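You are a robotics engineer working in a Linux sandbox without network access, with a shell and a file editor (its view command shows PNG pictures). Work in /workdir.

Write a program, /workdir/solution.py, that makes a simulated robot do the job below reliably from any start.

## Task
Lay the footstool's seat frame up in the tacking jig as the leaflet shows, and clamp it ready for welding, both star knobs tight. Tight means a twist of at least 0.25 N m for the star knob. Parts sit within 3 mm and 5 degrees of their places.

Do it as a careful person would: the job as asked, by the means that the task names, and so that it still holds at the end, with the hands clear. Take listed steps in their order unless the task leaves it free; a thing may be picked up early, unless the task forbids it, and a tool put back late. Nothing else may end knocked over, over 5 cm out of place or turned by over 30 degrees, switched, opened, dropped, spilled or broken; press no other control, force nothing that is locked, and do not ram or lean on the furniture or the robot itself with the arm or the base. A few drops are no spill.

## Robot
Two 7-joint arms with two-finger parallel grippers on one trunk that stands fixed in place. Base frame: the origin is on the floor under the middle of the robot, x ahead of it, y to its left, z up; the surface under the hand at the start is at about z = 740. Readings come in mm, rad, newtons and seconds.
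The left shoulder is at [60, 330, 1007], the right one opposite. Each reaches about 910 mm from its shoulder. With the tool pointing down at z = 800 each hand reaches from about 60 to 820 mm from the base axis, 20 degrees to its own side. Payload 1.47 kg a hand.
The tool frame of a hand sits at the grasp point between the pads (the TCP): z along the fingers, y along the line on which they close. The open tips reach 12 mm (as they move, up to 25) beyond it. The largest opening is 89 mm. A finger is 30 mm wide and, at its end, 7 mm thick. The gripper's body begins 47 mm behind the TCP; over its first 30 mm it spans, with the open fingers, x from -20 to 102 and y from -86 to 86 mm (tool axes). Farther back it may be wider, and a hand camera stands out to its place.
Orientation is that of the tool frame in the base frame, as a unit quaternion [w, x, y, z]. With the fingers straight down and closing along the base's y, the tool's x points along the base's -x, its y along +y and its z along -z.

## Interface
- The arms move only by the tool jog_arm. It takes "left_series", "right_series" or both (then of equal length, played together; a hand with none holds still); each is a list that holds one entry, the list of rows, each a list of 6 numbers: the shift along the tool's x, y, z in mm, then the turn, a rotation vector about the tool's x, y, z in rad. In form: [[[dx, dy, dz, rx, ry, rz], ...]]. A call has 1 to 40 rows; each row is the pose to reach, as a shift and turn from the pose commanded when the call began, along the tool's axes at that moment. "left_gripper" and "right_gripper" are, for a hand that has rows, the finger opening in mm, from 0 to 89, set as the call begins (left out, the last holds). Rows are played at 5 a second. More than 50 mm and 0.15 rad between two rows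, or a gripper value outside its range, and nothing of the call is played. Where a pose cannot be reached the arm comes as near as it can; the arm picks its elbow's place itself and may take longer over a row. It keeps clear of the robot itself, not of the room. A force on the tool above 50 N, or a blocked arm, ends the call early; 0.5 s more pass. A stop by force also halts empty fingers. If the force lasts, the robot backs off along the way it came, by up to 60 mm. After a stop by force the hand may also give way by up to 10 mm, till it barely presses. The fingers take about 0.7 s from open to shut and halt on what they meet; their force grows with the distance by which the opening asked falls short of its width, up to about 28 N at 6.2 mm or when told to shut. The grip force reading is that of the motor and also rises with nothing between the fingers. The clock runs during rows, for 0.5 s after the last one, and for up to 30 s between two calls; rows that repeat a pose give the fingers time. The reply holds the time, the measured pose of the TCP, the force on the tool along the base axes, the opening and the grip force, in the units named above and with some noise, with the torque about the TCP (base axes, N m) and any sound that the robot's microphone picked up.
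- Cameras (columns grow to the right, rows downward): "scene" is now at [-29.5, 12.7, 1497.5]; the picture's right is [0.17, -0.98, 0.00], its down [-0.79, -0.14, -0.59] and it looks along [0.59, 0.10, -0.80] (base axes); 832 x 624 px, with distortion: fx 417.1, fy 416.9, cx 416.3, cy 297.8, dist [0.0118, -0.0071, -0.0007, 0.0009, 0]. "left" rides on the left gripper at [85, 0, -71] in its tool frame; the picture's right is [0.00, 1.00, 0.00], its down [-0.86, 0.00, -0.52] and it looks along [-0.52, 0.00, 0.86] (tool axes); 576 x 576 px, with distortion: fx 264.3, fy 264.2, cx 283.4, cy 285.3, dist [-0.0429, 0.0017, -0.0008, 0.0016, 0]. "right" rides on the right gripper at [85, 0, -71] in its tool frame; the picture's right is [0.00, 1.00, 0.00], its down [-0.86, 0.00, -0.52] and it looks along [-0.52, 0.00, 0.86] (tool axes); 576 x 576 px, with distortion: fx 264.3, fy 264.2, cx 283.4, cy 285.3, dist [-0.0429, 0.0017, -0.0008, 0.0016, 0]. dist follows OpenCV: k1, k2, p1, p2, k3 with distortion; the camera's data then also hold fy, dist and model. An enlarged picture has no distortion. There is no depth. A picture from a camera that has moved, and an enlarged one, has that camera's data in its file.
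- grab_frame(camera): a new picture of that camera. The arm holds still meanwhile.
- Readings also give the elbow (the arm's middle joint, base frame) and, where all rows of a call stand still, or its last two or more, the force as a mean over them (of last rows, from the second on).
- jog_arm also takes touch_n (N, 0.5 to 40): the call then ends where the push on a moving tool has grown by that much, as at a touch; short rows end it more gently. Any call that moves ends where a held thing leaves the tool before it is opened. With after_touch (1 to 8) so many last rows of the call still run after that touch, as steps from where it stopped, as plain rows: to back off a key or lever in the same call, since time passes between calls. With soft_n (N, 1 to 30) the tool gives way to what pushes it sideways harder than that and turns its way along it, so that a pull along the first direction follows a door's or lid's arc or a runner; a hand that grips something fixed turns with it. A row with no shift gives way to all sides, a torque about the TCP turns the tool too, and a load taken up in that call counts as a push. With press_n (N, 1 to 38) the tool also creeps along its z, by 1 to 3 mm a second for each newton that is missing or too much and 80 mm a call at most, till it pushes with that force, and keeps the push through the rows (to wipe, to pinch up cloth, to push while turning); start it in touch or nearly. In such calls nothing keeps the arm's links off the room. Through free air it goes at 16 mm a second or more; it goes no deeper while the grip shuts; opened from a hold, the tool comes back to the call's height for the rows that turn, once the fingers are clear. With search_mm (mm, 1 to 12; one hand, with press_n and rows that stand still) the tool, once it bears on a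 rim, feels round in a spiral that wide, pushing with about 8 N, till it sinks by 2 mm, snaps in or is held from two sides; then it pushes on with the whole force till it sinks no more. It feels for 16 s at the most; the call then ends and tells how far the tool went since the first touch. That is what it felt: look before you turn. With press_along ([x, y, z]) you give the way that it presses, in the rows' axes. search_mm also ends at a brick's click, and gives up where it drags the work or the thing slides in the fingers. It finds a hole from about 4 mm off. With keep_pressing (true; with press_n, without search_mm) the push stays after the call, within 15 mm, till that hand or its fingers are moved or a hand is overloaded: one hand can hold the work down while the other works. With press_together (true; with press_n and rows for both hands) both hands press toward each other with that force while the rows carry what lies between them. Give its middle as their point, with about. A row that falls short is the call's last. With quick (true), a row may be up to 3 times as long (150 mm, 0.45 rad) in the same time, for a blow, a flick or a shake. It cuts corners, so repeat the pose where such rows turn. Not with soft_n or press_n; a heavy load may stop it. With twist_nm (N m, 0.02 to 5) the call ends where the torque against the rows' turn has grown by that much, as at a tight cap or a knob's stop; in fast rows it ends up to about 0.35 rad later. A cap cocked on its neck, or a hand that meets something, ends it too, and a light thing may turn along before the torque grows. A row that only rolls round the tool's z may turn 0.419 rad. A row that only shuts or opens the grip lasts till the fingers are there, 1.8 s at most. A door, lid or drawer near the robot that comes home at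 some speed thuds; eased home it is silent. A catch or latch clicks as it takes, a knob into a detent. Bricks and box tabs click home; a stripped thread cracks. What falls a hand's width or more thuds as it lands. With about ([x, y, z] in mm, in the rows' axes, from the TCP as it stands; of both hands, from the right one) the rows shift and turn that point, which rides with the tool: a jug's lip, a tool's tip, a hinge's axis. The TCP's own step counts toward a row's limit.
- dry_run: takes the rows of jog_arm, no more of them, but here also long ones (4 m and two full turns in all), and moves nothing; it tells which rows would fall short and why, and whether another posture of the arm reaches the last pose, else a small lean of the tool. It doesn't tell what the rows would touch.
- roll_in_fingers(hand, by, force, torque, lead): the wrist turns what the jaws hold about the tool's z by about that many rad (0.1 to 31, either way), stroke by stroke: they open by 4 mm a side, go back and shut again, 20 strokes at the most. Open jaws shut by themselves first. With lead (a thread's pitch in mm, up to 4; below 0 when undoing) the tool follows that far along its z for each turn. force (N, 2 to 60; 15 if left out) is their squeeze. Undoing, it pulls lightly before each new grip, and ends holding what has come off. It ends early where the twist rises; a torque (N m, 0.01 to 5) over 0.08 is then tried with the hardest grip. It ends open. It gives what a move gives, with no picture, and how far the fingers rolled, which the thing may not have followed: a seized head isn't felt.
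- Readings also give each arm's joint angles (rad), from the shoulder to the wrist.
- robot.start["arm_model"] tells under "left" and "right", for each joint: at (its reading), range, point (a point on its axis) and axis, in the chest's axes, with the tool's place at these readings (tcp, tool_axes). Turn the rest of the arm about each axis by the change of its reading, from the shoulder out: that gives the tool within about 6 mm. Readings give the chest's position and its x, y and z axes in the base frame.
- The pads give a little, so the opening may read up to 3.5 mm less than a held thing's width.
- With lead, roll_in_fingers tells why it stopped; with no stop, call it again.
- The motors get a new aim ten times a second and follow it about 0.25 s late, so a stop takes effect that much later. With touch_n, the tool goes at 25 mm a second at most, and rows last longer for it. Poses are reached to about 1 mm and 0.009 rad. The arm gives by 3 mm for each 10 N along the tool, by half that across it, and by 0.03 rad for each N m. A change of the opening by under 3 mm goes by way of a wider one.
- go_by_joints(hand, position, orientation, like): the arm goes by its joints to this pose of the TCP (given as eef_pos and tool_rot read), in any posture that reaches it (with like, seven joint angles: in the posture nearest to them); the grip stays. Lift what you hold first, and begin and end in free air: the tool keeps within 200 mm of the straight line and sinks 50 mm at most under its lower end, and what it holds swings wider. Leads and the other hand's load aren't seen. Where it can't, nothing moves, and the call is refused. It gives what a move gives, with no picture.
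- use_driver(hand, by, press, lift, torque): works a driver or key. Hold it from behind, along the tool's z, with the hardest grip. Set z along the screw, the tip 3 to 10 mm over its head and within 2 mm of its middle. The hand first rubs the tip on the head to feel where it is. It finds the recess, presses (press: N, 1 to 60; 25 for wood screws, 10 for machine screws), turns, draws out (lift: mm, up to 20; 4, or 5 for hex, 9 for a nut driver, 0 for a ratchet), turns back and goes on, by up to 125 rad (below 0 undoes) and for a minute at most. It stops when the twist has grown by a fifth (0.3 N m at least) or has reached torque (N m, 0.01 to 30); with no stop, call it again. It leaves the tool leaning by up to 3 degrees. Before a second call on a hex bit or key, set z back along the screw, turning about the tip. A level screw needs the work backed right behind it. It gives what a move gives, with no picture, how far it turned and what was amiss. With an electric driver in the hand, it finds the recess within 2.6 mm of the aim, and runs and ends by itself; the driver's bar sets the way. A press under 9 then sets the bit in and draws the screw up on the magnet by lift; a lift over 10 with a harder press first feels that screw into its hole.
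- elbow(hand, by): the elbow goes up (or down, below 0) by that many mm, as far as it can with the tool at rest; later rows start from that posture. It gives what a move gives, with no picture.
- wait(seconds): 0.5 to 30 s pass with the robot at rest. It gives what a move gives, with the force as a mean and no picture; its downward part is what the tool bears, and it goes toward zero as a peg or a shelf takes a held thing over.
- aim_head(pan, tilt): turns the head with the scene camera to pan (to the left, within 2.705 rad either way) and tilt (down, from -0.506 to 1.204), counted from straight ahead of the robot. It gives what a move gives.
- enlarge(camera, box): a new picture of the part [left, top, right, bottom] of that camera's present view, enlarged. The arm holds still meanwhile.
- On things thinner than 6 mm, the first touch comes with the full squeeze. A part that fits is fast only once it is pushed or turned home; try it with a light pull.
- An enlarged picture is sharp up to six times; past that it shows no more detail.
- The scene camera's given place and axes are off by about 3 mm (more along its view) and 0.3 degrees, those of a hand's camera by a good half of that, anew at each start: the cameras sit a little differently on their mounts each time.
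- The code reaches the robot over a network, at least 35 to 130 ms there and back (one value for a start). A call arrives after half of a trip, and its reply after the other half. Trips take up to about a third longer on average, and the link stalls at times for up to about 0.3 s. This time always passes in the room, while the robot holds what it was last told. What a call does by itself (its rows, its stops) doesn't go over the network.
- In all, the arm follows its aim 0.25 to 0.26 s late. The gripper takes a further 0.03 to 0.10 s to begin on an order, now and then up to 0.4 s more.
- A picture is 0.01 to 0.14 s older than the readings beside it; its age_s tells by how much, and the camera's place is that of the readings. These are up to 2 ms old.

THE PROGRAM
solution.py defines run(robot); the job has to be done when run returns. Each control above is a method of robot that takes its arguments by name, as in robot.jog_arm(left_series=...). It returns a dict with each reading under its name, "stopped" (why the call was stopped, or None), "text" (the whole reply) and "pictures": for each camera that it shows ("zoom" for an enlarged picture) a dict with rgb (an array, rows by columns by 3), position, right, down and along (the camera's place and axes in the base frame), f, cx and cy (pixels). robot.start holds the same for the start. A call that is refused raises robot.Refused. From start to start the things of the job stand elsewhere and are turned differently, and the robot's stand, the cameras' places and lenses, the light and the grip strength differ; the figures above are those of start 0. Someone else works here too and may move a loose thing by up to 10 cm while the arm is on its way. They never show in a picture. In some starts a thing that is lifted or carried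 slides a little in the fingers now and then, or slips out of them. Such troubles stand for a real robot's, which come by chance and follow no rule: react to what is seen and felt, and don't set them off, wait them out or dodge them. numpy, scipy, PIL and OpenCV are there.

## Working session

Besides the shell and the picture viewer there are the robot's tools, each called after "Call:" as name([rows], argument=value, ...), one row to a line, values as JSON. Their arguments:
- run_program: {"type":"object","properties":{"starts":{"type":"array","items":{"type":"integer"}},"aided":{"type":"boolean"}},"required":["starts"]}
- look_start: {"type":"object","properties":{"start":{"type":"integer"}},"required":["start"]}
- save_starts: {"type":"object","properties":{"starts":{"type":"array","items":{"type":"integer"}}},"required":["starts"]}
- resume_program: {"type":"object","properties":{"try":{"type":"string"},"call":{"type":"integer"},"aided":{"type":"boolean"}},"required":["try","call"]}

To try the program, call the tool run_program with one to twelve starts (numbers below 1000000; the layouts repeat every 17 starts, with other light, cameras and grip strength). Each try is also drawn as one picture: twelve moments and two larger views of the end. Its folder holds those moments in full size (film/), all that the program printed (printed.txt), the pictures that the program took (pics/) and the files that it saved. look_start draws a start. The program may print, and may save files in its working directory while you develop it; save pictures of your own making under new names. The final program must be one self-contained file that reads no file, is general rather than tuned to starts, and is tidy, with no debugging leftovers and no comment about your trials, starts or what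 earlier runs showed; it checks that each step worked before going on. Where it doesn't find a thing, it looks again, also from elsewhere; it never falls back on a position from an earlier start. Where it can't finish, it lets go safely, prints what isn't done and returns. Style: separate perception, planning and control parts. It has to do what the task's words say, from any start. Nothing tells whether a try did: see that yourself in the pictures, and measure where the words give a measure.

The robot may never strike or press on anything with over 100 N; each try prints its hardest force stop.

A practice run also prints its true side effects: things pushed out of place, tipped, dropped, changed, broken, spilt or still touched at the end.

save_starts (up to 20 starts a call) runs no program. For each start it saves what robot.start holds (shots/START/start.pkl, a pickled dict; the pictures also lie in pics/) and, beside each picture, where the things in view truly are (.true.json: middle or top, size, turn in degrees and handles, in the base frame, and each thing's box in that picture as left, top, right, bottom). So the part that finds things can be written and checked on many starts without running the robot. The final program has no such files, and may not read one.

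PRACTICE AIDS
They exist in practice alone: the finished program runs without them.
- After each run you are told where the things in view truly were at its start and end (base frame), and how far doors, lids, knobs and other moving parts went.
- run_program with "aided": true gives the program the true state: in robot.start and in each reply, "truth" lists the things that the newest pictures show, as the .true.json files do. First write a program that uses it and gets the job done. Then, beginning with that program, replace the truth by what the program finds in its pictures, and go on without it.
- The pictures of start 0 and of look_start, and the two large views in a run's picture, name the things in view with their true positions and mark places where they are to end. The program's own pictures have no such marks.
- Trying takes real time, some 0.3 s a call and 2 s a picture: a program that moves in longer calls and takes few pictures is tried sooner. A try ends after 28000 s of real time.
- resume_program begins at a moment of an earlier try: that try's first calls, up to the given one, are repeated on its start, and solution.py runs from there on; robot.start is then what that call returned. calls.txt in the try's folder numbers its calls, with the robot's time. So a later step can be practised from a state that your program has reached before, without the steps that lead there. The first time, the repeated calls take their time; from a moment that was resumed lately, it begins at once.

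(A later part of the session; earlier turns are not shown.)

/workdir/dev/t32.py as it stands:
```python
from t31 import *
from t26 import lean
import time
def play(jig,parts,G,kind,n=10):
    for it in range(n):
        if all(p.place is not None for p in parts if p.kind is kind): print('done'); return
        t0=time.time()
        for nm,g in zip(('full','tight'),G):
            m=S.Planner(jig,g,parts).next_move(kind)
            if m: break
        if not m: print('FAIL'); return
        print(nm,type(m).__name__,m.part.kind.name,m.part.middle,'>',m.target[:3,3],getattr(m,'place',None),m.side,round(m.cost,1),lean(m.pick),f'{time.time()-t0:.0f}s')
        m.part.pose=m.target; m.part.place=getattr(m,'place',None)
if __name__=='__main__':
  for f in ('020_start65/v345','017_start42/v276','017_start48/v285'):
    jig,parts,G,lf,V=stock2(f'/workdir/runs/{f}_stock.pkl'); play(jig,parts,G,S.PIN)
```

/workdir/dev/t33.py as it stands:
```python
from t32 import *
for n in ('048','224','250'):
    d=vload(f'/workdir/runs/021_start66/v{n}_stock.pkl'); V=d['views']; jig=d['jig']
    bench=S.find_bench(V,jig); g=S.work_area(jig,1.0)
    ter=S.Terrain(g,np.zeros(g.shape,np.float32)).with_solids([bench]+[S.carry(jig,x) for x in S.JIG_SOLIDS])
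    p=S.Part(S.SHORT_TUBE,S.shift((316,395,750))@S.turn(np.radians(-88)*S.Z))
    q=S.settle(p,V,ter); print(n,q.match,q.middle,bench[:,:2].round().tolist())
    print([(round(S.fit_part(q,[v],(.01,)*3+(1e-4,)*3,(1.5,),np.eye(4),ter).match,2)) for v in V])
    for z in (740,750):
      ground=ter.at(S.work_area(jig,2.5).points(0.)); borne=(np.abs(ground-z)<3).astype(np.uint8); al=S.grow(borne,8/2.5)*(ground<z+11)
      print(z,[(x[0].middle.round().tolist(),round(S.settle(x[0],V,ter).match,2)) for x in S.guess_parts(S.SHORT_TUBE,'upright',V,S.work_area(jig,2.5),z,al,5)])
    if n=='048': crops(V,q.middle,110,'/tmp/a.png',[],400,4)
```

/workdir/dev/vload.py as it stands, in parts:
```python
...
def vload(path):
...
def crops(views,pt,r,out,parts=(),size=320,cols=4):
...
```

```bash
cd /workdir && cat dev/src/50_plan.py
```

```text
# =============================================================================
# Planning: grasps, places and routes
# =============================================================================

HOVER = 60.0            # the hand comes down and goes up again this far, straight
RELEASE_GAP = 2.2       # how far each finger opens from a part that has been placed
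MAX_LEAN = np.radians(72)
DETOUR_COST = 7.0       # above this cost of a move, a stopover with a new grasp is considered
HOPELESS_COST = 40.0
ELBOW_ROOM = 45.0       # parts farther apart than this are not in each other's way
PIN_SKEWS = np.radians([0, -15, 15, -30, 30])       # jaws that shut so far askew swing a lying pin straight
SLIDE_LEANS = (0, 15, 30, 43, 54, 62)       # degrees
SLIDE_SHARES = np.linspace(0, 1, 6)
CRUISE_LEVELS = PLATE_Z + np.array([45.0, 70.0, 110.0, 170.0])     # of the lowest thing carried
FINGER_MARGINS = ((1, 1.0, np.inf), (3, 1.0, 1.0), (7, 1.0, 0.3))    # (aside, below, cost if nearer)
HAND_MARGINS = ((10, 3.0, np.inf), (22, 10.0, 0.6))
CRUISE_MARGINS = ((3, 8.0, np.inf), (10, 20.0, 1.0), (22, 20.0, 0.3))


@dataclass
class Picks:
    """The grasps with which an arm can take a part."""
    tools: np.ndarray
    holds: np.ndarray       # the part's poses in the tool's frame
    openings: np.ndarray    # of the jaws on the way there
    costs: np.ndarray
    width: float            # of the part between the jaws


@dataclass
class Move:
    """One arm takes a part and sets it down again."""
    side: str
    part: Part
    pick: np.ndarray        # the tool's pose at the grasp
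    opening: float
    width: float
    held: np.ndarray        # the part's pose in the tool's frame
    target: np.ndarray      # the part's pose as it is let go
    cost: float
    place: int = None       # the place in the jig, if that is where it goes

    @property
    def release(self):
        """The tool's pose as the part is let go."""
        return self.target @ inverse(self.held)

    @property
    def cargo(self):
        """Points on the held part, in the tool's frame."""
        return carry(self.held, skin([self.part.kind.corners], 8.0))


@dataclass
class Slide:
    """One arm presses its shut fingers on a lying part and drags it to where it can be gripped."""
    side: str
    part: Part
    path: np.ndarray        # the tool's poses as it drags
    target: np.ndarray      # the part's pose at the end
    cost: float

    @property
    def pick(self):
        return self.path[0]


@functools.cache
def hand_points(*openings):
    """Points on the fingers at some openings, and sparser ones on the rest of the hand."""
    fingers = [finger_solids(opening) for opening in openings]
    return (skin([solid for solids in fingers for solid in solids[:2] + solids[4:6]], 4.5),
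            skin(HAND_SOLIDS + fingers[0][2:4] + fingers[0][6:], 14.0))


def nearness(terrain, points, margins):
    """The cost of how near sets of points come to the terrain."""
    cost = np.zeros(len(points))
    for aside, below, penalty in margins:
        live = np.isfinite(cost)
        cost[live] += np.where((points[live, :, 2] - terrain.at(points[live], aside)).min(1) < below,
                               penalty, 0)
    return cost


def crowding(side, tools, openings, terrain):
    """The cost of how near fingers, hand and forearm come to things; infinite if they would touch."""
    fingers, hand = hand_points(*openings)
    _, wrists, forearms = solve_arm(side, tools)
    arm = wrists[:, None] - forearms[:, None] * np.array([0, 70, 140, 210])[:, None]
    cost = nearness(terrain, arm, ((60, 65.0, np.inf), (60, 90.0, 0.6)))
    for points, margins in ((hand, HAND_MARGINS), (fingers, FINGER_MARGINS)):
        live = np.flatnonzero(np.isfinite(cost))
        for batch in np.array_split(live, len(live) // 100 + 1):
            cost[batch] += nearness(terrain, carry(tools[batch], points), margins)
    return cost


def spacing(a, b):
    """The gap between two parts, seen from above."""
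    one, other = (carry(part.pose, skin([part.kind.corners], 8.0))[:, :2] for part in (a, b))
    return np.linalg.norm(one[:, None] - other, axis=2).min()


def best_of(steps):
    return min(filter(None, steps), key=lambda step: step.cost, default=None)


def cheapest(costs, surcharge):
    """The index and size of the least cost plus surcharge; surcharges are slow, so they are put off."""
    order = np.argsort(costs)[:np.isfinite(costs).sum()]
    best = (None, np.inf)
    for start in range(0, len(order), 60):
        batch = order[start:start + 60]
        if costs[batch[0]] >= best[1]:
            break
        totals = costs[batch] + surcharge(batch)
        if totals.min() < best[1]:
            best = (batch[totals.argmin()], totals.min())
    return best


@functools.cache
def side_grasps(kind, attitude):
    """Ways to hold a part by its sides: tool poses in its resting frame, and their costs."""
    solid = carry(ATTITUDES[attitude], kind.pieces[0][0])
    low, high = solid.min(0), solid.max(0)
    tip = tip_reach(kind.width)
    pad = np.array([(x, 0, tip - z) for x in np.arange(-15.5, 16) for z in np.arange(0.5, 38)])
    standing = not kind.is_rod and attitude != LYING
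    lever = 75 if kind in (SHORT_TUBE, THIN_TUBE) else 45       # heavy rods droop if held far off centre
    reach = ([0] if standing else np.array([0, 0.15, 0.3]) * (high - low)[0] if not kind.is_rod
             else [0, 14, 28, 42] if kind is BAR else [0, 14, 28, 42, 54])
    found = []
    for tilt in np.radians(np.arange(-70, 71, 5 if attitude == LYING else 10)):
        tool = DOWNWARD @ turn(tilt * Y)
        points = carry(tool, pad)
        if standing:
            anchor = carry(tool, (0, 0, tip - 10))
            shifts = [(high[2] - depth) * Z - anchor for depth in (-2, 2, 6, 10, 14)]
        elif kind.is_rod:
            shifts = [(low[2] + rise - points[:, 2].min()) * Z for rise in (2.2, 5, 8.5, 12.2)]
        else:
            shifts = [(-depth - points[:, 2].min()) * Z for depth in (4.8, 7.5, 10, 14)
                      if depth < -low[2] - 2]
        for move in shifts:
            x, _, z = (points + move).T
            band = np.abs(x) < 1 if standing else z < high[2] if kind.is_rod else np.abs(z) < 1
            band &= (z < high[2] - 1) & (z > low[2]) & (pad[:, 2] < tip - 2)
            if not band.any():
                continue
            for offset in np.unique(np.outer(reach, (-1, 1))):
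                along = 0 if standing else (low[0] + high[0]) / 2 + offset - x[band].mean()
                size = np.sum(band & (x + along > low[0]) & (x + along < high[0]))
                cost = ((140 if kind.is_rod else 20) / max(size, 1)) ** 2 + (offset / lever) ** 2
                body = carry(shift(move + along * X) @ tool, hand_points(kind.width)[1])
                in_the_way = kind.is_rod and (np.abs(body) < high + (10, 4, 4)).all(1).any()
                if size >= (65 if kind.is_rod else 16) and not in_the_way:
                    found.append((shift(move + along * X) @ tool, cost))
    tools, costs = map(np.array, zip(*found))
    if not standing:
        return np.vstack([tools, tools @ turn(np.pi * Z)]), np.tile(costs, 2)
    return (np.vstack([tools, turn(np.pi * Z) @ tools]), np.tile(costs, 2)) if kind is KNOB else (tools, costs)


@functools.cache
def end_grasps(kind):
    """Ways to hold a lying part by its ends: squarely, or with the pads' lower corners."""
    room = min(kind.width / 2 - 1.3, 11.0)      # for the pads, under its axis
    edge = PAD_HALF_WIDTH - room / np.sqrt(2)
    holds = [(0, aside, room - 0.9) for aside in (-edge, 0, edge)]
    holds += [(sign * tilt, -sign * edge, room / np.sqrt(2))
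              for sign in (-1, 1) for tilt in np.radians(np.arange(10, 61, 10))]
    tilts, asides, depths = np.array(holds).T
    anchors = np.c_[asides, 0 * asides, tip_reach(2 * kind.half[2]) - depths]
    tools = spin(Z, np.array([[-np.pi / 2], [np.pi / 2]])) @ DOWNWARD @ spin(Y, tilts) @ shift(-anchors)
    return tools.reshape(-1, 4, 4), np.tile(2 + np.abs(asides) / 20, 2)


def seatings(kind, goal):
    """The poses in which a part may be let go so that it ends at a goal, and their costs."""
    count = kind.repeats if kind.is_rod or Part(kind, goal).attitude == LYING else 24
    poses = goal @ spin(Z, np.arange(count) * 2 * np.pi / count)
    if kind.reversible and not kind.is_rod:
        poses = np.vstack([poses, poses @ turn(np.pi * Y)])
    if kind is not LONG_TUBE:
        return poses, np.zeros(len(poses))
    # A long tube may be set down on one edge, from which it drops flat: that reaches farther.
    rolls = np.radians([0, -3, 3, -6, 6, -9, 9, -12, 12])
    edges = shift(np.c_[0 * rolls, -np.sign(rolls) * 9, np.full(len(rolls), -10)])
    rolled = poses[:, None] @ edges @ spin(X, rolls) @ inverse(edges)
    return rolled.reshape(-1, 4, 4), np.tile((rolls / 0.09) ** 2, count)


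def fingertips(axis, leans, yaws):
    """Tool poses, leaning about their x or y, that have the lowest edge of the shut fingers at the origin."""
    leans = np.radians(np.unique(np.outer(leans, (-1, 1))))
    edges = np.outer(np.sign(leans), np.cross(Z, axis)) * (PAD_HALF_WIDTH, 6.5, 0) + tip_reach(0.0) * Z
    tools = spin(Z, np.radians(yaws))[:, None] @ DOWNWARD @ spin(axis, leans) @ shift(-edges)
    return tools.reshape(-1, 4, 4)


def rod_slidings(part):
    """A rod shifts under the fingertips, or is drawn along or swung by one end.

    Each way is given as the rod's motions, with sets of tool paths to choose from in turn.
    """
    tools = shift(part.kind.half[2] * Z) @ fingertips(Y, SLIDE_LEANS, np.arange(0, 360, 30))[:, None]
    for offset in np.vstack([circle(distance, count=8) for distance in (18, 45, 80)]):
        motions = shift(np.outer(SLIDE_SHARES, offset))
        yield motions, [motions @ shift(part.middle) @ tools]
    for end in np.outer((-1, 1), part.kind.half[0] * part.pose[:3, 0]):
        for distance in (25, 60):
            motions = shift(np.outer(SLIDE_SHARES * distance, unit(end)))
            yield motions, [motions @ shift(part.middle + lever * end) @ tools for lever in (0.5, 0.85)]
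        for angle in np.radians([-9, 9, -17, 17, -30, 30]):
            motions = shift(part.middle + end) @ spin(Z, SLIDE_SHARES * angle) @ shift(-part.middle - end)
            yield motions, [motions @ shift(part.middle - lever * end) @ tools for lever in (0.65, 0.3, 0.0)]


def round_slidings(part):
    """A round part slides along its axis under the fingertips, or rolls across them."""
    frame, radius = part.resting_frame, part.kind.width / 2 * Z
    spots = frame @ shift(np.outer((-7, 3, 13), X))[:, None]
    skews = np.add.outer((0, 180), (-40, -20, 0, 20, 40)).ravel()
    flats = (spin(Z, np.radians([[90], [270]])) @ DOWNWARD @ spin(Y, np.radians([-22, -12, 12, 22])))[..., None, :, :] \
        @ shift(np.outer((0, -7, 7), X) - radius - tip_reach(0.0) * Z)
    flats = flats.reshape(-1, 4, 4)
    across = shift(radius) @ fingertips(X, (0, 15, 30, 40), (90, 270))
    aslant = shift(radius) @ np.vstack([fingertips(Y, SLIDE_LEANS, skews), fingertips(X, (15, 30), skews + 90)])
    for distance in (-45, -25, -12, 12, 25, 45):
        motions = shift(np.outer(SLIDE_SHARES * distance, frame[:3, 0]))
        yield motions, [motions @ (spots @ np.vstack([flats, across, aslant])).reshape(-1, 1, 4, 4)]
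    for distance in (-20, -10, 10, 20):
        motions = shift(np.outer(SLIDE_SHARES * distance, frame[:3, 1]))
        tools = (spots @ (across if abs(distance) > 10 else np.vstack([flats, across]))).reshape(-1, 1, 4, 4)
        onward = np.sign(tools[..., :3, 0] @ frame[:3, 1])[..., None] * X
        yield motions, [motions @ tools @ shift(onward * distance * (SLIDE_SHARES[:, None] - 0.5))]


def plan_lift(side, tool, opening, cargo, terrain):
    """Stations by which a part leaves its spot.

    A part near the bench's edge is brought inward before it is raised, lest a fall take it to the floor.
    """
    middle = carry(tool, cargo.mean(0))
    offsets = np.vstack([circle(distance, rise, 12) for distance in (45, 80, 120) for rise in (12, 21, 32)])
    tops = shift(offsets * (X + Y) + HOVER * Z) @ tool
    before, after = terrain.brink(middle), terrain.brink(middle + offsets)
    costs = after + before * offsets[:, 2] / 80 + np.linalg.norm(offsets, axis=1) / 600

    def hindrance(batch):
        paths = (shift(offsets[batch, None] * np.linspace(Z, 1, 11)) @ tool).reshape(-1, 4, 4)
        cost = strain(side, paths) + crowding(side, paths, (opening,), terrain) \
            + nearness(terrain, carry(paths, cargo), ((3, 7.0, np.inf),))
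        return 0.05 * (cost.reshape(len(batch), -1).max(1) + strain(side, tops[batch]))

    best = cheapest(np.where(after < before - 0.2, costs, np.inf), hindrance)[0]
    if best is None:
        return [shift(HOVER * Z) @ tool]
    return [shift(offsets[best] * Z) @ tool, shift(offsets[best]) @ tool, tops[best]]


def plan_route(side, start, end, opening, cargo, terrain):
    """Stations for a way from one tool pose to another: up, across and down; or None.

    cargo holds points on what is carried, in the tool's frame.
    """
    body = np.vstack([hand_points(opening)[0][::5], hand_points(opening)[1][::3], cargo])

    def ways_out(tool, level):
        lift = max(0.0, level - carry(tool, body)[:, 2].min()) * Z
        inward = unit((SHOULDERS[side] - tool[:3, 3]) * (1, 1, 0))
        ways = [[shift(lift) @ tool]]
        hub = shift((*(SHOULDERS[side] - 420 * inward)[:2], level + 130)) @ DOWNWARD
        outward = heading(-inward)
        hub = hub @ turn(-(outward + np.clip(wrap(lean_and_yaw(side, tool)[1] - outward), -2, 2)) * Z)
        for aside in [shift(lift + pull * inward) @ tool for pull in (80, 160, -80)]:
            ways += [[ways[0][0], aside], [aside], [ways[0][0], aside, hub]]
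        ways.append([ways[0][0], hub])
        return [(way, cost) for way in ways if np.isfinite(cost := leg_cost(tool, *way, lift=True))]

    def leg_cost(*stations, lift=False):
        path = np.vstack([glide(side, a, b, 20.0) for a, b in zip(stations, stations[1:])])
        cost = 0.05 + 0.02 * strain(side, path)
        if len(cargo):
            cost += 0.3 * terrain.brink(carry(path, cargo.mean(0, keepdims=True))[:, 0])
        cost[np.isinf(cost) & (np.abs(path - start) < (0.3, 0.3, 0.3, 50)).all((1, 2))] = 2.0    # it got there
        across = np.linalg.norm((path - stations[0])[:, :2, 3], axis=1) > 1 if lift else cost > 0
        if np.isfinite(cost).all() and across.any():
            cost[across] += 0.3 * crowding(side, path[across], (opening,), terrain) \
                + 0.3 * nearness(terrain, carry(path[across], body), CRUISE_MARGINS)
        return cost.sum() + 0.2 * len(stations)

    best = (np.inf, None)
    for level in CRUISE_LEVELS:
        pairs = itertools.product(ways_out(start, level), ways_out(end, level))
        for (out, out_cost), (back, back_cost) in sorted(pairs, key=lambda pair: pair[0][1] + pair[1][1]):
            least = out_cost + back_cost + 0.0025 * np.linalg.norm((out[-1] - back[-1])[:3, 3]) + 0.4
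            if least < best[0] and (cost := out_cost + back_cost + leg_cost(out[-1], back[-1])) < best[0]:
                best = (cost, out + back[::-1] + [end])
    return best[1]


class Planner:
    """Chooses the next step toward having all parts of one kind in their places."""

    def __init__(self, jig, ground, parts, failures=()):
        self.jig, self.ground, self.parts = jig, ground, parts
        self.failures = failures        # tool poses with which a step went wrong
        self._terrains, self._picks = {}, {}

    def around(self, part):
        """The terrain with all parts but one."""
        if part not in self._terrains:
            self._terrains[part] = self.ground.with_parts(
                [other for other in self.parts if other is not part])
        return self._terrains[part]

    def suppose(self, part, pose):
        """The part as it would be at another pose."""
        moved = Part(part.kind, pose)
        self._terrains[moved] = self.around(part)
        return moved

    def effort(self, side, tools):
        """The cost of holding the tool at some poses, and above them."""
        flat = tools.reshape(-1, 4, 4)
        lean = angle_between(flat[:, :3, 2], -Z)
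        cost = np.where(lean < MAX_LEAN, 1.2 * lean ** 2, np.inf)
        for lift in (0, HOVER):
            live = np.isfinite(cost)
            cost[live] += strain(side, shift(lift * Z) @ flat[live])
        for failure in self.failures:
            cost += 1.5 * (np.abs(flat - failure) < (0.25, 0.25, 0.25, 15)).all((1, 2))
        return cost.reshape(tools.shape[:-2])

    # ---- single steps

    def picks(self, side, part, endwise=False):
        if (side, part, endwise) not in self._picks:
            self._picks[side, part, endwise] = self.plan_picks(side, part, endwise)
        return self._picks[side, part, endwise]

    def plan_picks(self, side, part, endwise):
        """Each grasp that an arm can reach, from the direction that suits it best."""
        kind = part.kind
        grasps, costs = end_grasps(kind) if endwise else side_grasps(kind, part.attitude)
        width = 2 * kind.half[2] if endwise else kind.width
        count = 1 if kind.is_rod or part.attitude == LYING else kind.repeats
        yaws, skews = np.arange(count) * 2 * np.pi / count, np.zeros(count)
        if kind is PIN and part.attitude == LYING and not endwise:
            yaws, skews = PIN_SKEWS, np.abs(PIN_SKEWS)
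        tools = part.resting_frame @ spin(Z, yaws) @ grasps[:, None]
        costs = costs[:, None] * (1 + 6 * skews) + 3 * skews + self.effort(side, tools)
        spans = width * np.cos(skews) + 2 * kind.half[2] * np.sin(skews)
        openings = np.round(spans + np.array([[10], [5]]))
        totals = costs[:, None] + np.array([[0.0], [0.6]])
        for opening in np.unique(openings):
            rows, _, columns = live = np.nonzero(np.isfinite(totals) & (openings == opening))
            totals[live] += crowding(side, tools[rows, columns], (opening, width), self.around(part))
        rows = np.flatnonzero(np.isfinite(totals).any((1, 2)))
        gaps, columns = np.unravel_index(totals[rows].reshape(-1, openings.size).argmin(1), openings.shape)
        return Picks(tools[rows, columns], inverse(part.resting_frame @ grasps[rows]) @ part.pose,
                     openings[gaps, columns], totals[rows, gaps, columns], width)

    def move(self, part, goal, place=None, endwise=False):
        """The best move of a part to a goal by either arm; or None."""
        return best_of(self.plan_move(side, part, self.picks(side, part, endwise), goal, place)
                       for side in SIDES)

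    def plan_move(self, side, part, picks, goal, place):
        if not len(picks.tools):
            return None
        targets, target_costs = seatings(part.kind, goal)
        releases = targets @ inverse(picks.holds)[:, None]
        costs = picks.costs[:, None] + target_costs + self.effort(side, releases)
        if part.kind is KNOB and place is not None:
            costs[angle_between(releases[..., :3, 2], -Z) > 0.03] = np.inf
        openings = (picks.width + 2 * RELEASE_GAP, picks.width)
        index, cost = cheapest(costs.ravel(), lambda batch: crowding(
            side, releases.reshape(-1, 4, 4)[batch], openings, self.around(part)))
        if index is None:
            return None
        row, column = divmod(index, len(targets))
        return Move(side, part, picks.tools[row], float(picks.openings[row]), picks.width,
                    picks.holds[row], targets[column], cost, place)

    def plan_slide(self, side, part, paths, target):
        """The best of some tool paths by which an arm can drag a part to a target; or None."""
        costs = self.effort(side, paths[:, [0, -1]]).mean(1)
        index, cost = cheapest(costs, lambda batch: crowding(
            side, paths[batch][:, [0, 3, -1]].reshape(-1, 4, 4), (0.0,), self.around(part)
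        ).reshape(len(batch), -1).max(1))
        if index is None:
            return None
        return Slide(side, part, paths[index], target, cost / 2 + (1 if part.kind.is_rod else 3))

    # ---- ways round

    def clear_spots(self, part, attitudes, count):
        """Poses on the board with room all round, in some attitudes."""
        kind, terrain = part.kind, self.around(part)
        depth = -carry(attitudes[0], kind.corners)[:, 2].min()
        spots = carry(self.jig, Grid((-170, -380), (100, 380), 20.0).points(0.0)).reshape(-1, 3)
        spots[:, 2] = BOARD_Z + depth
        poses = (shift(spots)[:, None] @ attitudes).reshape(-1, 4, 4)
        points = carry(poses, skin([kind.corners], 8.0))
        clear = (terrain.at(points, 10).max(1) < BOARD_Z + 2) & (terrain.at(points).min(1) > BOARD_Z - 2)
        poses, tightness = poses[clear], (terrain.at(points[clear], 22) > BOARD_Z + 2).mean(1)
        remoteness = np.linalg.norm(poses[:, :3, 3] - self.jig[:3, 3], axis=1) / 2000 \
            + terrain.brink(poses[:, :3, 3]) / 2
        chosen = []
        for pose in poses[np.argsort(tightness + remoteness)]:
            if len(chosen) < count and all(np.abs((pose - other)[:3] * (70, 0, 70, 0.5)).max() > 45
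                                           for other in chosen):
                chosen.append(pose)
        return chosen

    def stopovers(self, part, free):
        """Moves that set a part down for a new grasp; a pin stands only in a hole."""
        kind, moves = part.kind, []
        if kind is PIN:
            moves += [self.move(part, self.jig @ kind.places[place], place) for place in free]
        elif part.attitude != INVERTED:
            attitudes = spin(Z, np.arange(0, np.pi, np.pi / 4) if kind.is_rod else np.zeros(1))
            moves += [self.move(part, pose) for pose in self.clear_spots(part, attitudes, 16)]
        if part.attitude != UPRIGHT:
            for yaws, count in (np.pi + np.array([0, -0.8, 0.8, -1.6, 1.6]), 25), (np.arange(9) * 0.7, 120):
                moves += [self.move(part, pose, endwise=endwise)
                          for pose in self.clear_spots(part, spin(Z, yaws) @ ATTITUDES[LYING], count)
                          for endwise in (False, True)[:1 + (part.attitude == LYING)]]
                if any(moves) or np.isinf(self.grasp_cost(part)):
                    break
        if part.attitude == INVERTED:
            moves += [self.move(part, pose) for pose in self.clear_spots(part, ATTITUDES[INVERTED][None], 6)]
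        return sorted(filter(None, moves), key=lambda move: move.cost)

    def slides(self, part):
        """Ways to drag a level rod, pin or socket over clear ground."""
        kind, frame, terrain = part.kind, part.resting_frame, self.around(part)
        if kind is KNOB or not (kind.is_rod or part.attitude == LYING) or abs(frame[2, 0]) > 0.02:
            return []
        points = carry(part.pose, skin([kind.corners], 8.0))
        floor = part.solids[0][:, 2].min()
        base = carry(frame, circle(13) * ((3, 1, 1) if kind.is_rod else (1.2, 0.6, 1)))
        found = []
        for motions, choices in (rod_slidings if kind.is_rod else round_slidings)(part):
            swept = carry(motions[1:], points)
            if (terrain.at(swept).max() < floor + 2 and terrain.at(swept[-1], 3).max() < floor + 2
                    and terrain.at(carry(motions[-1], base)).min() > floor - 2):
                ways = (best_of(self.plan_slide(side, part, paths, motions[-1] @ part.pose) for side in SIDES)
                        for paths in choices)
                found.append(next(filter(None, ways), None))
        return list(filter(None, found))

    def grasp_cost(self, part):
        """The cost of the best grasp of a part by either arm; infinite if no hand can get at it."""
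        return min(self.picks(side, part, endwise).costs.min(initial=np.inf) for side in SIDES
                   for endwise in (False, True)[:1 + (part.attitude == LYING)])

    def onward_cost(self, part, place):
        """What it would still cost to bring a part to its place; a guess, if that takes several moves."""
        if part.kind is KNOB and part.attitude == LYING:
            if move := self.move(part, shift((*part.middle[:2], BOARD_Z + KNOB.half[2]))):
                return move.cost + 3
        elif part.attitude != INVERTED and (move := self.move(part, self.jig @ part.kind.places[place], place)):
            return move.cost
        wrists = carry(part.resting_frame, [(-200, 0, 150), (200, 0, 150)])      # of a hand that leans far
        remoteness = min(np.linalg.norm(wrists - shoulder, axis=1).min() for shoulder in SHOULDERS.values())
        return DETOUR_COST + 3 + min(self.grasp_cost(part), HOPELESS_COST + remoteness / 4)

    def by_stopover(self, part, place, free):
        best = None
        for move in self.stopovers(part, [other for other in free if other != place]):
            if best is None or move.cost < best.cost - 1:
                cost = move.cost + self.onward_cost(self.suppose(part, move.target), place)
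                best = best_of([best, replace(move, cost=cost)])
        return best

    def by_slides(self, part, place):
        """The first of up to four slides after which a part can be gripped; or None."""
        best, beam = None, [(None, part, 0.0)]
        for _ in range(4):
            ways = []
            for first, start, spent in beam:
                for slide in self.slides(start):
                    moved = self.suppose(part, slide.target)
                    total = spent + slide.cost + self.onward_cost(moved, place)
                    ways.append((replace(first or slide, cost=total), moved, spent + slide.cost))
            ways.sort(key=lambda way: -way[0].cost)
            by_heading = {round(heading(way[1].pose[:3, 0] if part.kind.is_rod else way[1].middle - part.middle)
                                / 0.1): way for way in ways}
            beam = sorted(by_heading.values(), key=lambda way: way[0].cost)[:4]
            best = best_of([best, *(way[0] for way in beam)])
            if best and best.cost < DETOUR_COST + 1:
                break
        return best

    def make_room(self, part):
        """A step that takes a loose neighbour out of the way of a part; or None."""
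        def opens(removed, added=()):
            rest = [other for other in self.parts if other not in removed]
            return np.isfinite(Planner(self.jig, self.ground, [*rest, *added]).grasp_cost(part))

        near = [other for other in self.parts
                if other is not part and other.place is None and spacing(part, other) < ELBOW_ROOM]
        if opens([]) or not opens(near):
            return None
        for other in sorted(near, key=lambda other: (not opens([other]), spacing(part, other))):
            for step in sorted(self.stopovers(other, []) + self.slides(other), key=lambda step: step.cost):
                moved = Part(other.kind, step.target)
                if spacing(part, moved) > ELBOW_ROOM or opens([other], [moved]):
                    return step
        return None

    def detour(self, part, place, free):
        """The first step of a way that takes a part to a place in several; or None."""
        best = self.by_stopover(part, place, free)
        if not (best and best.cost < DETOUR_COST):
            slide = self.by_slides(part, place)
            if slide and slide.cost < DETOUR_COST + 3 + self.grasp_cost(part):
                best = best_of([best, slide])
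        return best if best and best.cost < HOPELESS_COST else self.make_room(part)

    def free_places(self, kind):
        taken = [part.place for part in self.parts if part.kind is kind]
        return [place for place in range(len(kind.places)) if place not in taken]

    def carry_on(self, move):
        """A move that goes on from a hold which has changed: to the same goal, else to a stopover; or None."""
        part, free = move.part, self.free_places(move.part.kind)
        for side, endwise in itertools.product(SIDES, (False, True)):
            rows = [0] * (side == move.side and not endwise)
            self._picks[side, part, endwise] = Picks(
                *(np.array([value])[rows] for value in (move.pick, move.held, move.opening, 0.0)), move.width)
        goal = move.target if move.place is None else self.jig @ part.kind.places[move.place]
        return self.move(part, goal, move.place) or self.by_stopover(part, free[0], free)

    def next_move(self, kind):
        """The next step for a loose part of some kind; or None."""
        loose = [part for part in self.parts if part.kind is kind and part.place is None]
        free = self.free_places(kind)
        if not loose:
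            return None
        moves = [[self.move(part, self.jig @ kind.places[place], place) for place in free] for part in loose]
        costs = np.array([[min(move.cost, DETOUR_COST) if move else DETOUR_COST + 1 for move in row]
                          for row in moves])
        pairs = sorted(zip(*linear_sum_assignment(costs ** 2)), key=lambda pair: costs[pair])
        hard = [pair for pair in pairs if costs[pair] >= DETOUR_COST]
        # Pins stop over in holes, so the hard ones go while holes are free; else they go last.
        for row, column in hard + pairs[:len(pairs) - len(hard)] if kind is PIN else pairs:
            move = moves[row][column]
            if costs[row, column] >= DETOUR_COST:
                move = best_of([move, self.detour(loose[row], free[column], free)])
            if move:
                return move
        return best_of(sum(moves, []))
```

```bash
cd /workdir/dev && cat log.py t10.py t24.py all10.sh; python3 t33.py
```

```text
# ---- development logging (not part of the final program)
import pickle, time as _time, os as _os
_T0=_time.time(); _N=[0]; _LOG=open('log.txt','w'); _RIG=[None]
def _p(*a):
    print(f"[{_N[0]} {_RIG[0].readings['time_s'] if _RIG[0] else 0:.0f}]",*a,file=_LOG,flush=True)
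def _r(a,n=1): return np.round(np.asarray(a,float),n).tolist()
_SEEN={'time_s','stopped','text','pictures','chest position','chest axes','head pan, tilt','fingers rolled','strokes'}
_call=Rig.call
def call(self,control,**o):
    _RIG[0]=self; _N[0]+=1
    r=_call(self,control,**o)
    side=o.get('hand') or ('left' if 'left_series' in o else 'right')
    if control in('roll_in_fingers',) or 'search_mm' in o: _p('  ROLL' if 'hand' in o else '  SEARCH',r[side+'_eef_pos'],r.get('fingers rolled') or r.get(f'the {side} tool went since the first touch'),(r['stopped'] or '').split('hand): ')[-1][:70])
    elif r['stopped'] and 'as much as was asked' not in r['stopped'] or any('out of reach' in k for k in r): _p('  stop:',(r['stopped'] or [k for k in r if 'reach' in k][0]).replace('the force on the tool changed by as much as was asked','touch').replace('the commanded pose','cmd')[:150],_r(r[side+'_eef_pos']),'F',r[side+'_contact_force'],'w',r[side+'_gripper_width'])
    for k in r:
        if k not in _SEEN and not k.startswith(('left','right','the left','the right','stopped in row')) and 'cx and cy' not in k: _p('  key',k,str(r[k])[:150])
    return r
Rig.call=call
def _draw(part,views,tag):
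    ims=[]
    for v in views[:6]:
        px=v.project(carry(part.pose,part.kind.corners)); sc=v.pixels_per_mm(part.middle)
        lo,hi=np.clip(px.min(0)-14*sc,0,v.size),np.clip(px.max(0)+14*sc,0,v.size); w=(hi-lo).max()
        if w<5: continue
        o=(lo+hi)/2-w/2; k=400/w
        im=cv2.warpAffine(np.clip(v.colour*1.3,0,255).astype(np.uint8),np.array([[k,0,-k*o[0]],[0,k,-k*o[1]]]),(400,400),flags=cv2.INTER_CUBIC)
        e=find_edges(v,part,1.5)
        if e is not None:
            for p,q,s in zip((v.project(e.points)-o)*k,(v.project(e.points+e.planes*e.gaps[:,None])-o)*k,e.strength):
                cv2.circle(im,tuple(np.round(q).astype(int)),1,(int(255*(1-s)),int(255*s),0),-1)
                cv2.circle(im,tuple(np.round(p).astype(int)),0,(255,255,255),-1)
        cv2.putText(im,f'{_N[0]} {tag} {part.match:.2f}',(4,18),0,.55,(255,255,0),2); ims.append(im)
    if ims: cv2.imwrite(f'd{_N[0]:03d}_{tag}.jpg',np.hstack(ims)[...,::-1])
def _pk(v): return dict(name=[n for n,c in _RIG[0].cameras.items() if c is v.camera][0],rgb=cv2.imencode('.png',v.rgb)[1],f=v.focal,cx=v.centre[0]+.5,cy=v.centre[1]+.5,position=v.given[:3,3],right=v.given[:3,0],down=v.given[:3,1],along=v.given[:3,2],tool=v.tool,blockers=v.blockers)
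def _dump(tag,views,**more):
    j=_JOB[0]
    pickle.dump(dict(views=[_pk(v) for v in views],cams={n:vars(c) for n,c in _RIG[0].cameras.items()},jig=j.jig,parts=[(p.kind.name,p.pose,p.place) for p in j.parts],**more),open(f'v{_N[0]:03d}_{tag}.pkl','wb'))
_JOB=[None]; _QUIET=[False]
def _wrapfit(name,tag):
    f=globals()[name]
    def g(part,*a,**k):
        r=f(part,*a,**k); views=[x for x in a if isinstance(x,list)][0]
        if not _QUIET[0]:
            ax=a[0] if tag=='hand' else np.eye(4)
            _p(f'  {tag} m{r.match:.2f} d',_r((r.middle-part.middle)@ax[:3,:3]),'deg',_r(np.degrees(rotation_vector(r.pose@inverse(part.pose))@ax[:3,:3])))
            _draw(r,views,tag); _dump(tag,views,kind=part.kind.name,guess=part.pose,fit=r.pose,tool=ax)
        return r
    globals()[name]=g
for _n,_t in (('relocate','loose'),('locate_in_hand','hand'),('locate_in_jig','seat')): _wrapfit(_n,_t)
def _wrap(cls,name,before=None,after=None):
    f=getattr(cls,name)
    def g(self,*a,**k):
        if before: before(self,*a,**k)
        r=f(self,*a,**k)
        if after: after(self,r,*a,**k)
        return r
    setattr(cls,name,g)
_lean=lambda t:int(round(np.degrees(angle_between(t[:3,2],-Z))))
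def _stock0(j,views): _JOB[0]=j; _QUIET[0]=True; _dump('stock',views); j._old=list(j.parts)
def _stock1(j,r,views):
    _QUIET[0]=False
    _p('STOCK',len(j.parts),'placed',sum(p.place is not None for p in j.parts),'jig',_r(j.jig[:3,3],2),'real',round(_time.time()-_T0))
    for p in j.parts:
        if j._old and not any(o.kind is p.kind and np.linalg.norm(o.middle-p.middle)<2 and o.place==p.place for o in j._old): _p('   new',p.kind.name,_r(p.middle),'yaw',_r(np.degrees(heading(p.pose[:3,0])),0),'z axis',_r(p.pose[:3,2],2),'m',round(p.match,2),p.place)
_wrap(Job,'take_stock',_stock0,_stock1)
_wrap(Job,'carry_out',lambda j,m:_p('SLIDE',m.part.kind.name,_r(m.part.middle,0),'>',_r(m.target[:3,3],0),_r(np.degrees([heading(m.part.pose[:3,0]),heading(m.target[:3,0])]),0),m.side,_lean(m.path[0])) if isinstance(m,Slide) else _p('MOVE',m.part.kind.name,m.part.attitude,_r(m.part.middle,0),'>',m.place,m.side,f'c{m.cost:.1f} lean {_lean(m.pick)}/{_lean(m.target@inverse(m.held))} open {m.opening}'))
_wrap(Planner,'carry_on',None,lambda p,r,m:_p('  CARRY ON',r and (r.place,_r(r.target[:3,3],0),round(r.cost,1),_lean(r.release))))
_pl=plan_lift
def plan_lift(side,tool,*a):
    r=_pl(side,tool,*a)
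    if len(r)>1: _p('  inward',_r((r[1]-tool)[:3,3],0))
    return r
_wrap(Arm,'feel',None,lambda a,r,tool,force,gently=0:(gently or r) and _p('  feel',r,'err',_r((a.pose-tool)[:3,3]),f'{force:.0f}N'))
_wrap(Arm,'set_grip',None,lambda a,r,o:o==0 and _p('  grip',a.opening,a.reading('finger_force'),'F',a.reading('contact_force')))
_ti=Trouble.__init__
def _tinit(self,m): _ti(self,m); _p('TROUBLE',m[:100],[a.opening for a in _RIG[0].arms.values()])
Trouble.__init__=_tinit
MAX_SETBACKS=7
_run=run
def run(robot):
    _run(robot); import resource; _p('END real',round(_time.time()-_T0),'cpu',round(_time.process_time()),'rss',resource.getrusage(resource.RUSAGE_SELF).ru_maxrss//1024)
from load import *
import truth,time,cv2
def run(s,verbose=False):
    jig,wide,close,first=survey(s)
    t0=time.time()
    bench=S.find_bench(wide,jig)
    g=S.work_area(jig,1.0)
    ter=S.Terrain(g,np.zeros(g.shape,np.float32)).with_solids([bench]+[S.carry(jig,x) for x in S.JIG_SOLIDS])
    cands=found=S.find_parts({k:len(k.places) for k in S.LEAFLET_ORDER},wide,ter,S.work_area(jig,2.5))
    T=truth.load(s); errs=[]; used=set(); msg=''
    for t in T:
        c=[p for p in found if p.kind.name in t['name']]
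        p=min(c,key=lambda p:np.linalg.norm(p.middle-t['centre'])) if c else None
        e=p.middle-t['centre'] if p else np.full(3,99)
        if np.abs(e).max()>1.5: msg+=f"\n   BAD {t['name']} {t['centre']} t{t['tilt']} {e.round(1)}"
        else: errs.append(e); used.add(id(p))
    rest=[f"{p.kind.name[-4:]}{'L' if p.attitude!="upright" else ''} {p.middle.round().astype(int)} {p.match:.2f}" for p in found if id(p) not in used]
    rej=[p for p in cands if not any(S.overlap(p,q) and q.kind is p.kind and q.attitude==p.attitude for q in found)]
    w=min(found,key=lambda p:p.match)
    print(s,len(found),f'{time.time()-t0:.0f}s n{len(cands)} std',np.std(errs,0).round(2),f'worst {w.kind.name} {w.match:.2f} thin {[round(p.match,2) for p in found if p.kind is S.THIN_TUBE]} d {max(min(np.linalg.norm(p.middle-q[1][:3,3]) for q in pickle.load(open(f"/workdir/data/old/parts{s}.pkl","rb"))) for p in found):.1f}',msg,flush=True)
    pickle.dump([(p.kind.name,p.pose,p.match) for p in found],open(f'/workdir/data/parts{s}.pkl','wb'))
    return (bench[:,:2]-jig[:2,3]).round()
if __name__=='__main__':
  for s in map(int,sys.argv[1:]): b=run(s)
from vload import *
import glob,time
np.set_printoptions(precision=1,suppress=True)
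n=0;t0=time.time();ms={}
for f in sorted(glob.glob(sys.argv[1])):
    d=vload(f); jig=d['jig']; V=d['views']; k=K[d['kind']]
    g=S.work_area(jig,1.0)
    guess=S.Part(k,d['guess'])
    ter=S.Terrain(g,np.zeros(g.shape,np.float32)).with_solids([S.carry(jig,x) for x in S.JIG_SOLIDS]).with_parts([p for p in d['parts'] if p.place is not None])
    r=S.locate_in_hand(guess,d['tool'],V,ter); n+=1
    dd=(r.middle-guess.middle)@d['tool'][:3,:3]; ms.setdefault(k.name,[]).append(r.match)
    if np.abs(dd).max()>1.5 or r.match<0.5: print(f[14:],k.name,round(r.match,2),dd,np.degrees(S.rotation_vector(r.pose@S.inverse(guess.pose))@d['tool'][:3,:3]),'old',(d['fit'][:3,3]-guess.middle)@d['tool'][:3,:3])
print(n,round(time.time()-t0),{k:(round(min(v),2),round(float(np.median(v)),2)) for k,v in ms.items()})
export OMP_NUM_THREADS=1 OPENBLAS_NUM_THREADS=1; (python3 $1 0 1 2 3 4 5 6 7 8 > a.txt 2>&1 &  python3 $1 9 10 11 12 13 14 15 16 > b.txt 2>&1; wait); cat a.txt b.txt
048 0.703184621983064 [316.9 395.2 750. ] [[300.0, -430.0], [940.0, -430.0], [940.0, 700.0], [300.0, 700.0]]
[0.94, 0.0, 0.55, 0.6, 0.53, 0.8, 0.8, 0.0, 0.0, 0.0, 0.0, 0.67]
740 [([320.0, 392.0, 750.0], 0.57), ([870.0, -438.0, 750.0], 0.29), ([673.0, -350.0, 750.0], -0.81), ([305.0, 467.0, 750.0], 0.02), ([785.0, 27.0, 750.0], 0.48)]
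750 [([435.0, -165.0, 760.0], 0.71), ([435.0, 245.0, 760.0], 0.7), ([575.0, 245.0, 760.0], 0.68), ([545.0, 312.0, 760.0], 0.88), ([575.0, -165.0, 760.0], 0.7)]
224 0.6613737549928673 [317.1 395.1 750. ] [[300.0, -430.0], [940.0, -430.0], [940.0, 700.0], [300.0, 700.0]]
[0.94, 0.0, 0.65, 0.6, 0.48, 0.68, 0.57, 0.0, 0.0, 0.0, 0.0, 0.56]
740 [([323.0, 392.0, 750.0], 0.36), ([293.0, 630.0, 750.0], 0.35), ([675.0, -348.0, 750.0], -0.5), ([870.0, -438.0, 750.0], 0.31), ([293.0, 477.0, 750.0], 0.14)]
750 [([333.0, 377.0, 760.0], 0.15), ([673.0, -345.0, 760.0], -0.49), ([363.0, 340.0, 760.0], -0.05), ([428.0, 325.0, 760.0], -1.22), ([668.0, -303.0, 760.0], -1.19)]
250 0.663419844727049 [316.8 395.3 750. ] [[300.0, -430.0], [940.0, -430.0], [940.0, 700.0], [300.0, 700.0]]
[0.95, 0.0, 0.67, 0.53, 0.52, 0.0, 0.5, 0.0, 0.0, 0.0, 0.0, 0.0]
740 [([323.0, 392.0, 750.0], 0.38), ([675.0, -348.0, 750.0], -0.51), ([873.0, -438.0, 750.0], 0.26), ([570.0, -438.0, 750.0], 0.31), ([308.0, 392.0, 750.0], 0.66)]
750 [([333.0, 390.0, 760.0], 0.15), ([673.0, -343.0, 760.0], -0.44), ([363.0, 340.0, 760.0], -0.01), ([655.0, -305.0, 760.0], -1.22), ([365.0, 355.0, 760.0], -0.08)]
```

```bash
cd /workdir/dev && cat > t35.py <<'E'
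from vload import *
d=vload('/workdir/runs/021_start68/v578_stock.pkl'); V=d['views']; print(d['jig'][:3,3])
crops(V,(625,112,790),60,'/tmp/a.png',[],360,4)
E
python3 t35.py; ls /workdir/runs/021_start68/*stock* /workdir/runs/021_start73/*stock*; grep -n "new" /workdir/runs/021_start73/log.txt /workdir/runs/021_start68/log.txt
```

```text
[589.98303873  90.02940901 766.22241656]
/workdir/runs/021_start68/v048_stock.pkl
/workdir/runs/021_start68/v115_stock.pkl
/workdir/runs/021_start68/v315_stock.pkl
/workdir/runs/021_start68/v578_stock.pkl
/workdir/runs/021_start68/v604_stock.pkl
/workdir/runs/021_start68/v630_stock.pkl
/workdir/runs/021_start68/v656_stock.pkl
/workdir/runs/021_start68/v682_stock.pkl
/workdir/runs/021_start73/v048_stock.pkl
/workdir/runs/021_start73/v455_stock.pkl
/workdir/runs/021_start73/log.txt:133:[455 1204]    new leg socket [874.5, 11.6, 752.5] yaw 168.0 z axis [-0.96, 0.28, 0.0] m 0.51 None
/workdir/runs/021_start68/log.txt:14:[115 234]    new star knob [492.0, 323.8, 765.0] yaw 23.0 z axis [-0.0, 0.0, 1.0] m 0.73 None
/workdir/runs/021_start68/log.txt:15:[115 234]    new stop pin [540.0, 382.5, 757.0] yaw -79.0 z axis [0.17, -0.98, 0.0] m 0.97 None
/workdir/runs/021_start68/log.txt:77:[315 602]    new thin tube [522.2, -247.1, 757.5] yaw -179.0 z axis [-0.0, -0.0, 1.0] m 1.0 None
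/workdir/runs/021_start68/log.txt:172:[578 1303]    new star knob [665.1, 213.8, 774.0] yaw -56.0 z axis [-0.19, 0.98, -0.01] m 0.57 None
/workdir/runs/021_start68/log.txt:177:[630 1424]    new star knob [976.7, -393.9, 757.6] yaw -97.0 z axis [0.02, 1.0, -0.0] m 0.62 None
/workdir/runs/021_start68/log.txt:180:[656 1487]    new star knob [664.1, 213.4, 775.3] yaw 126.0 z axis [-0.25, 0.97, 0.04] m 0.52 None
/workdir/runs/021_start68/log.txt:183:[682 1547]    new star knob [667.4, 212.7, 774.0] yaw -52.0 z axis [-0.25, 0.96, -0.1] m 0.57 None
```

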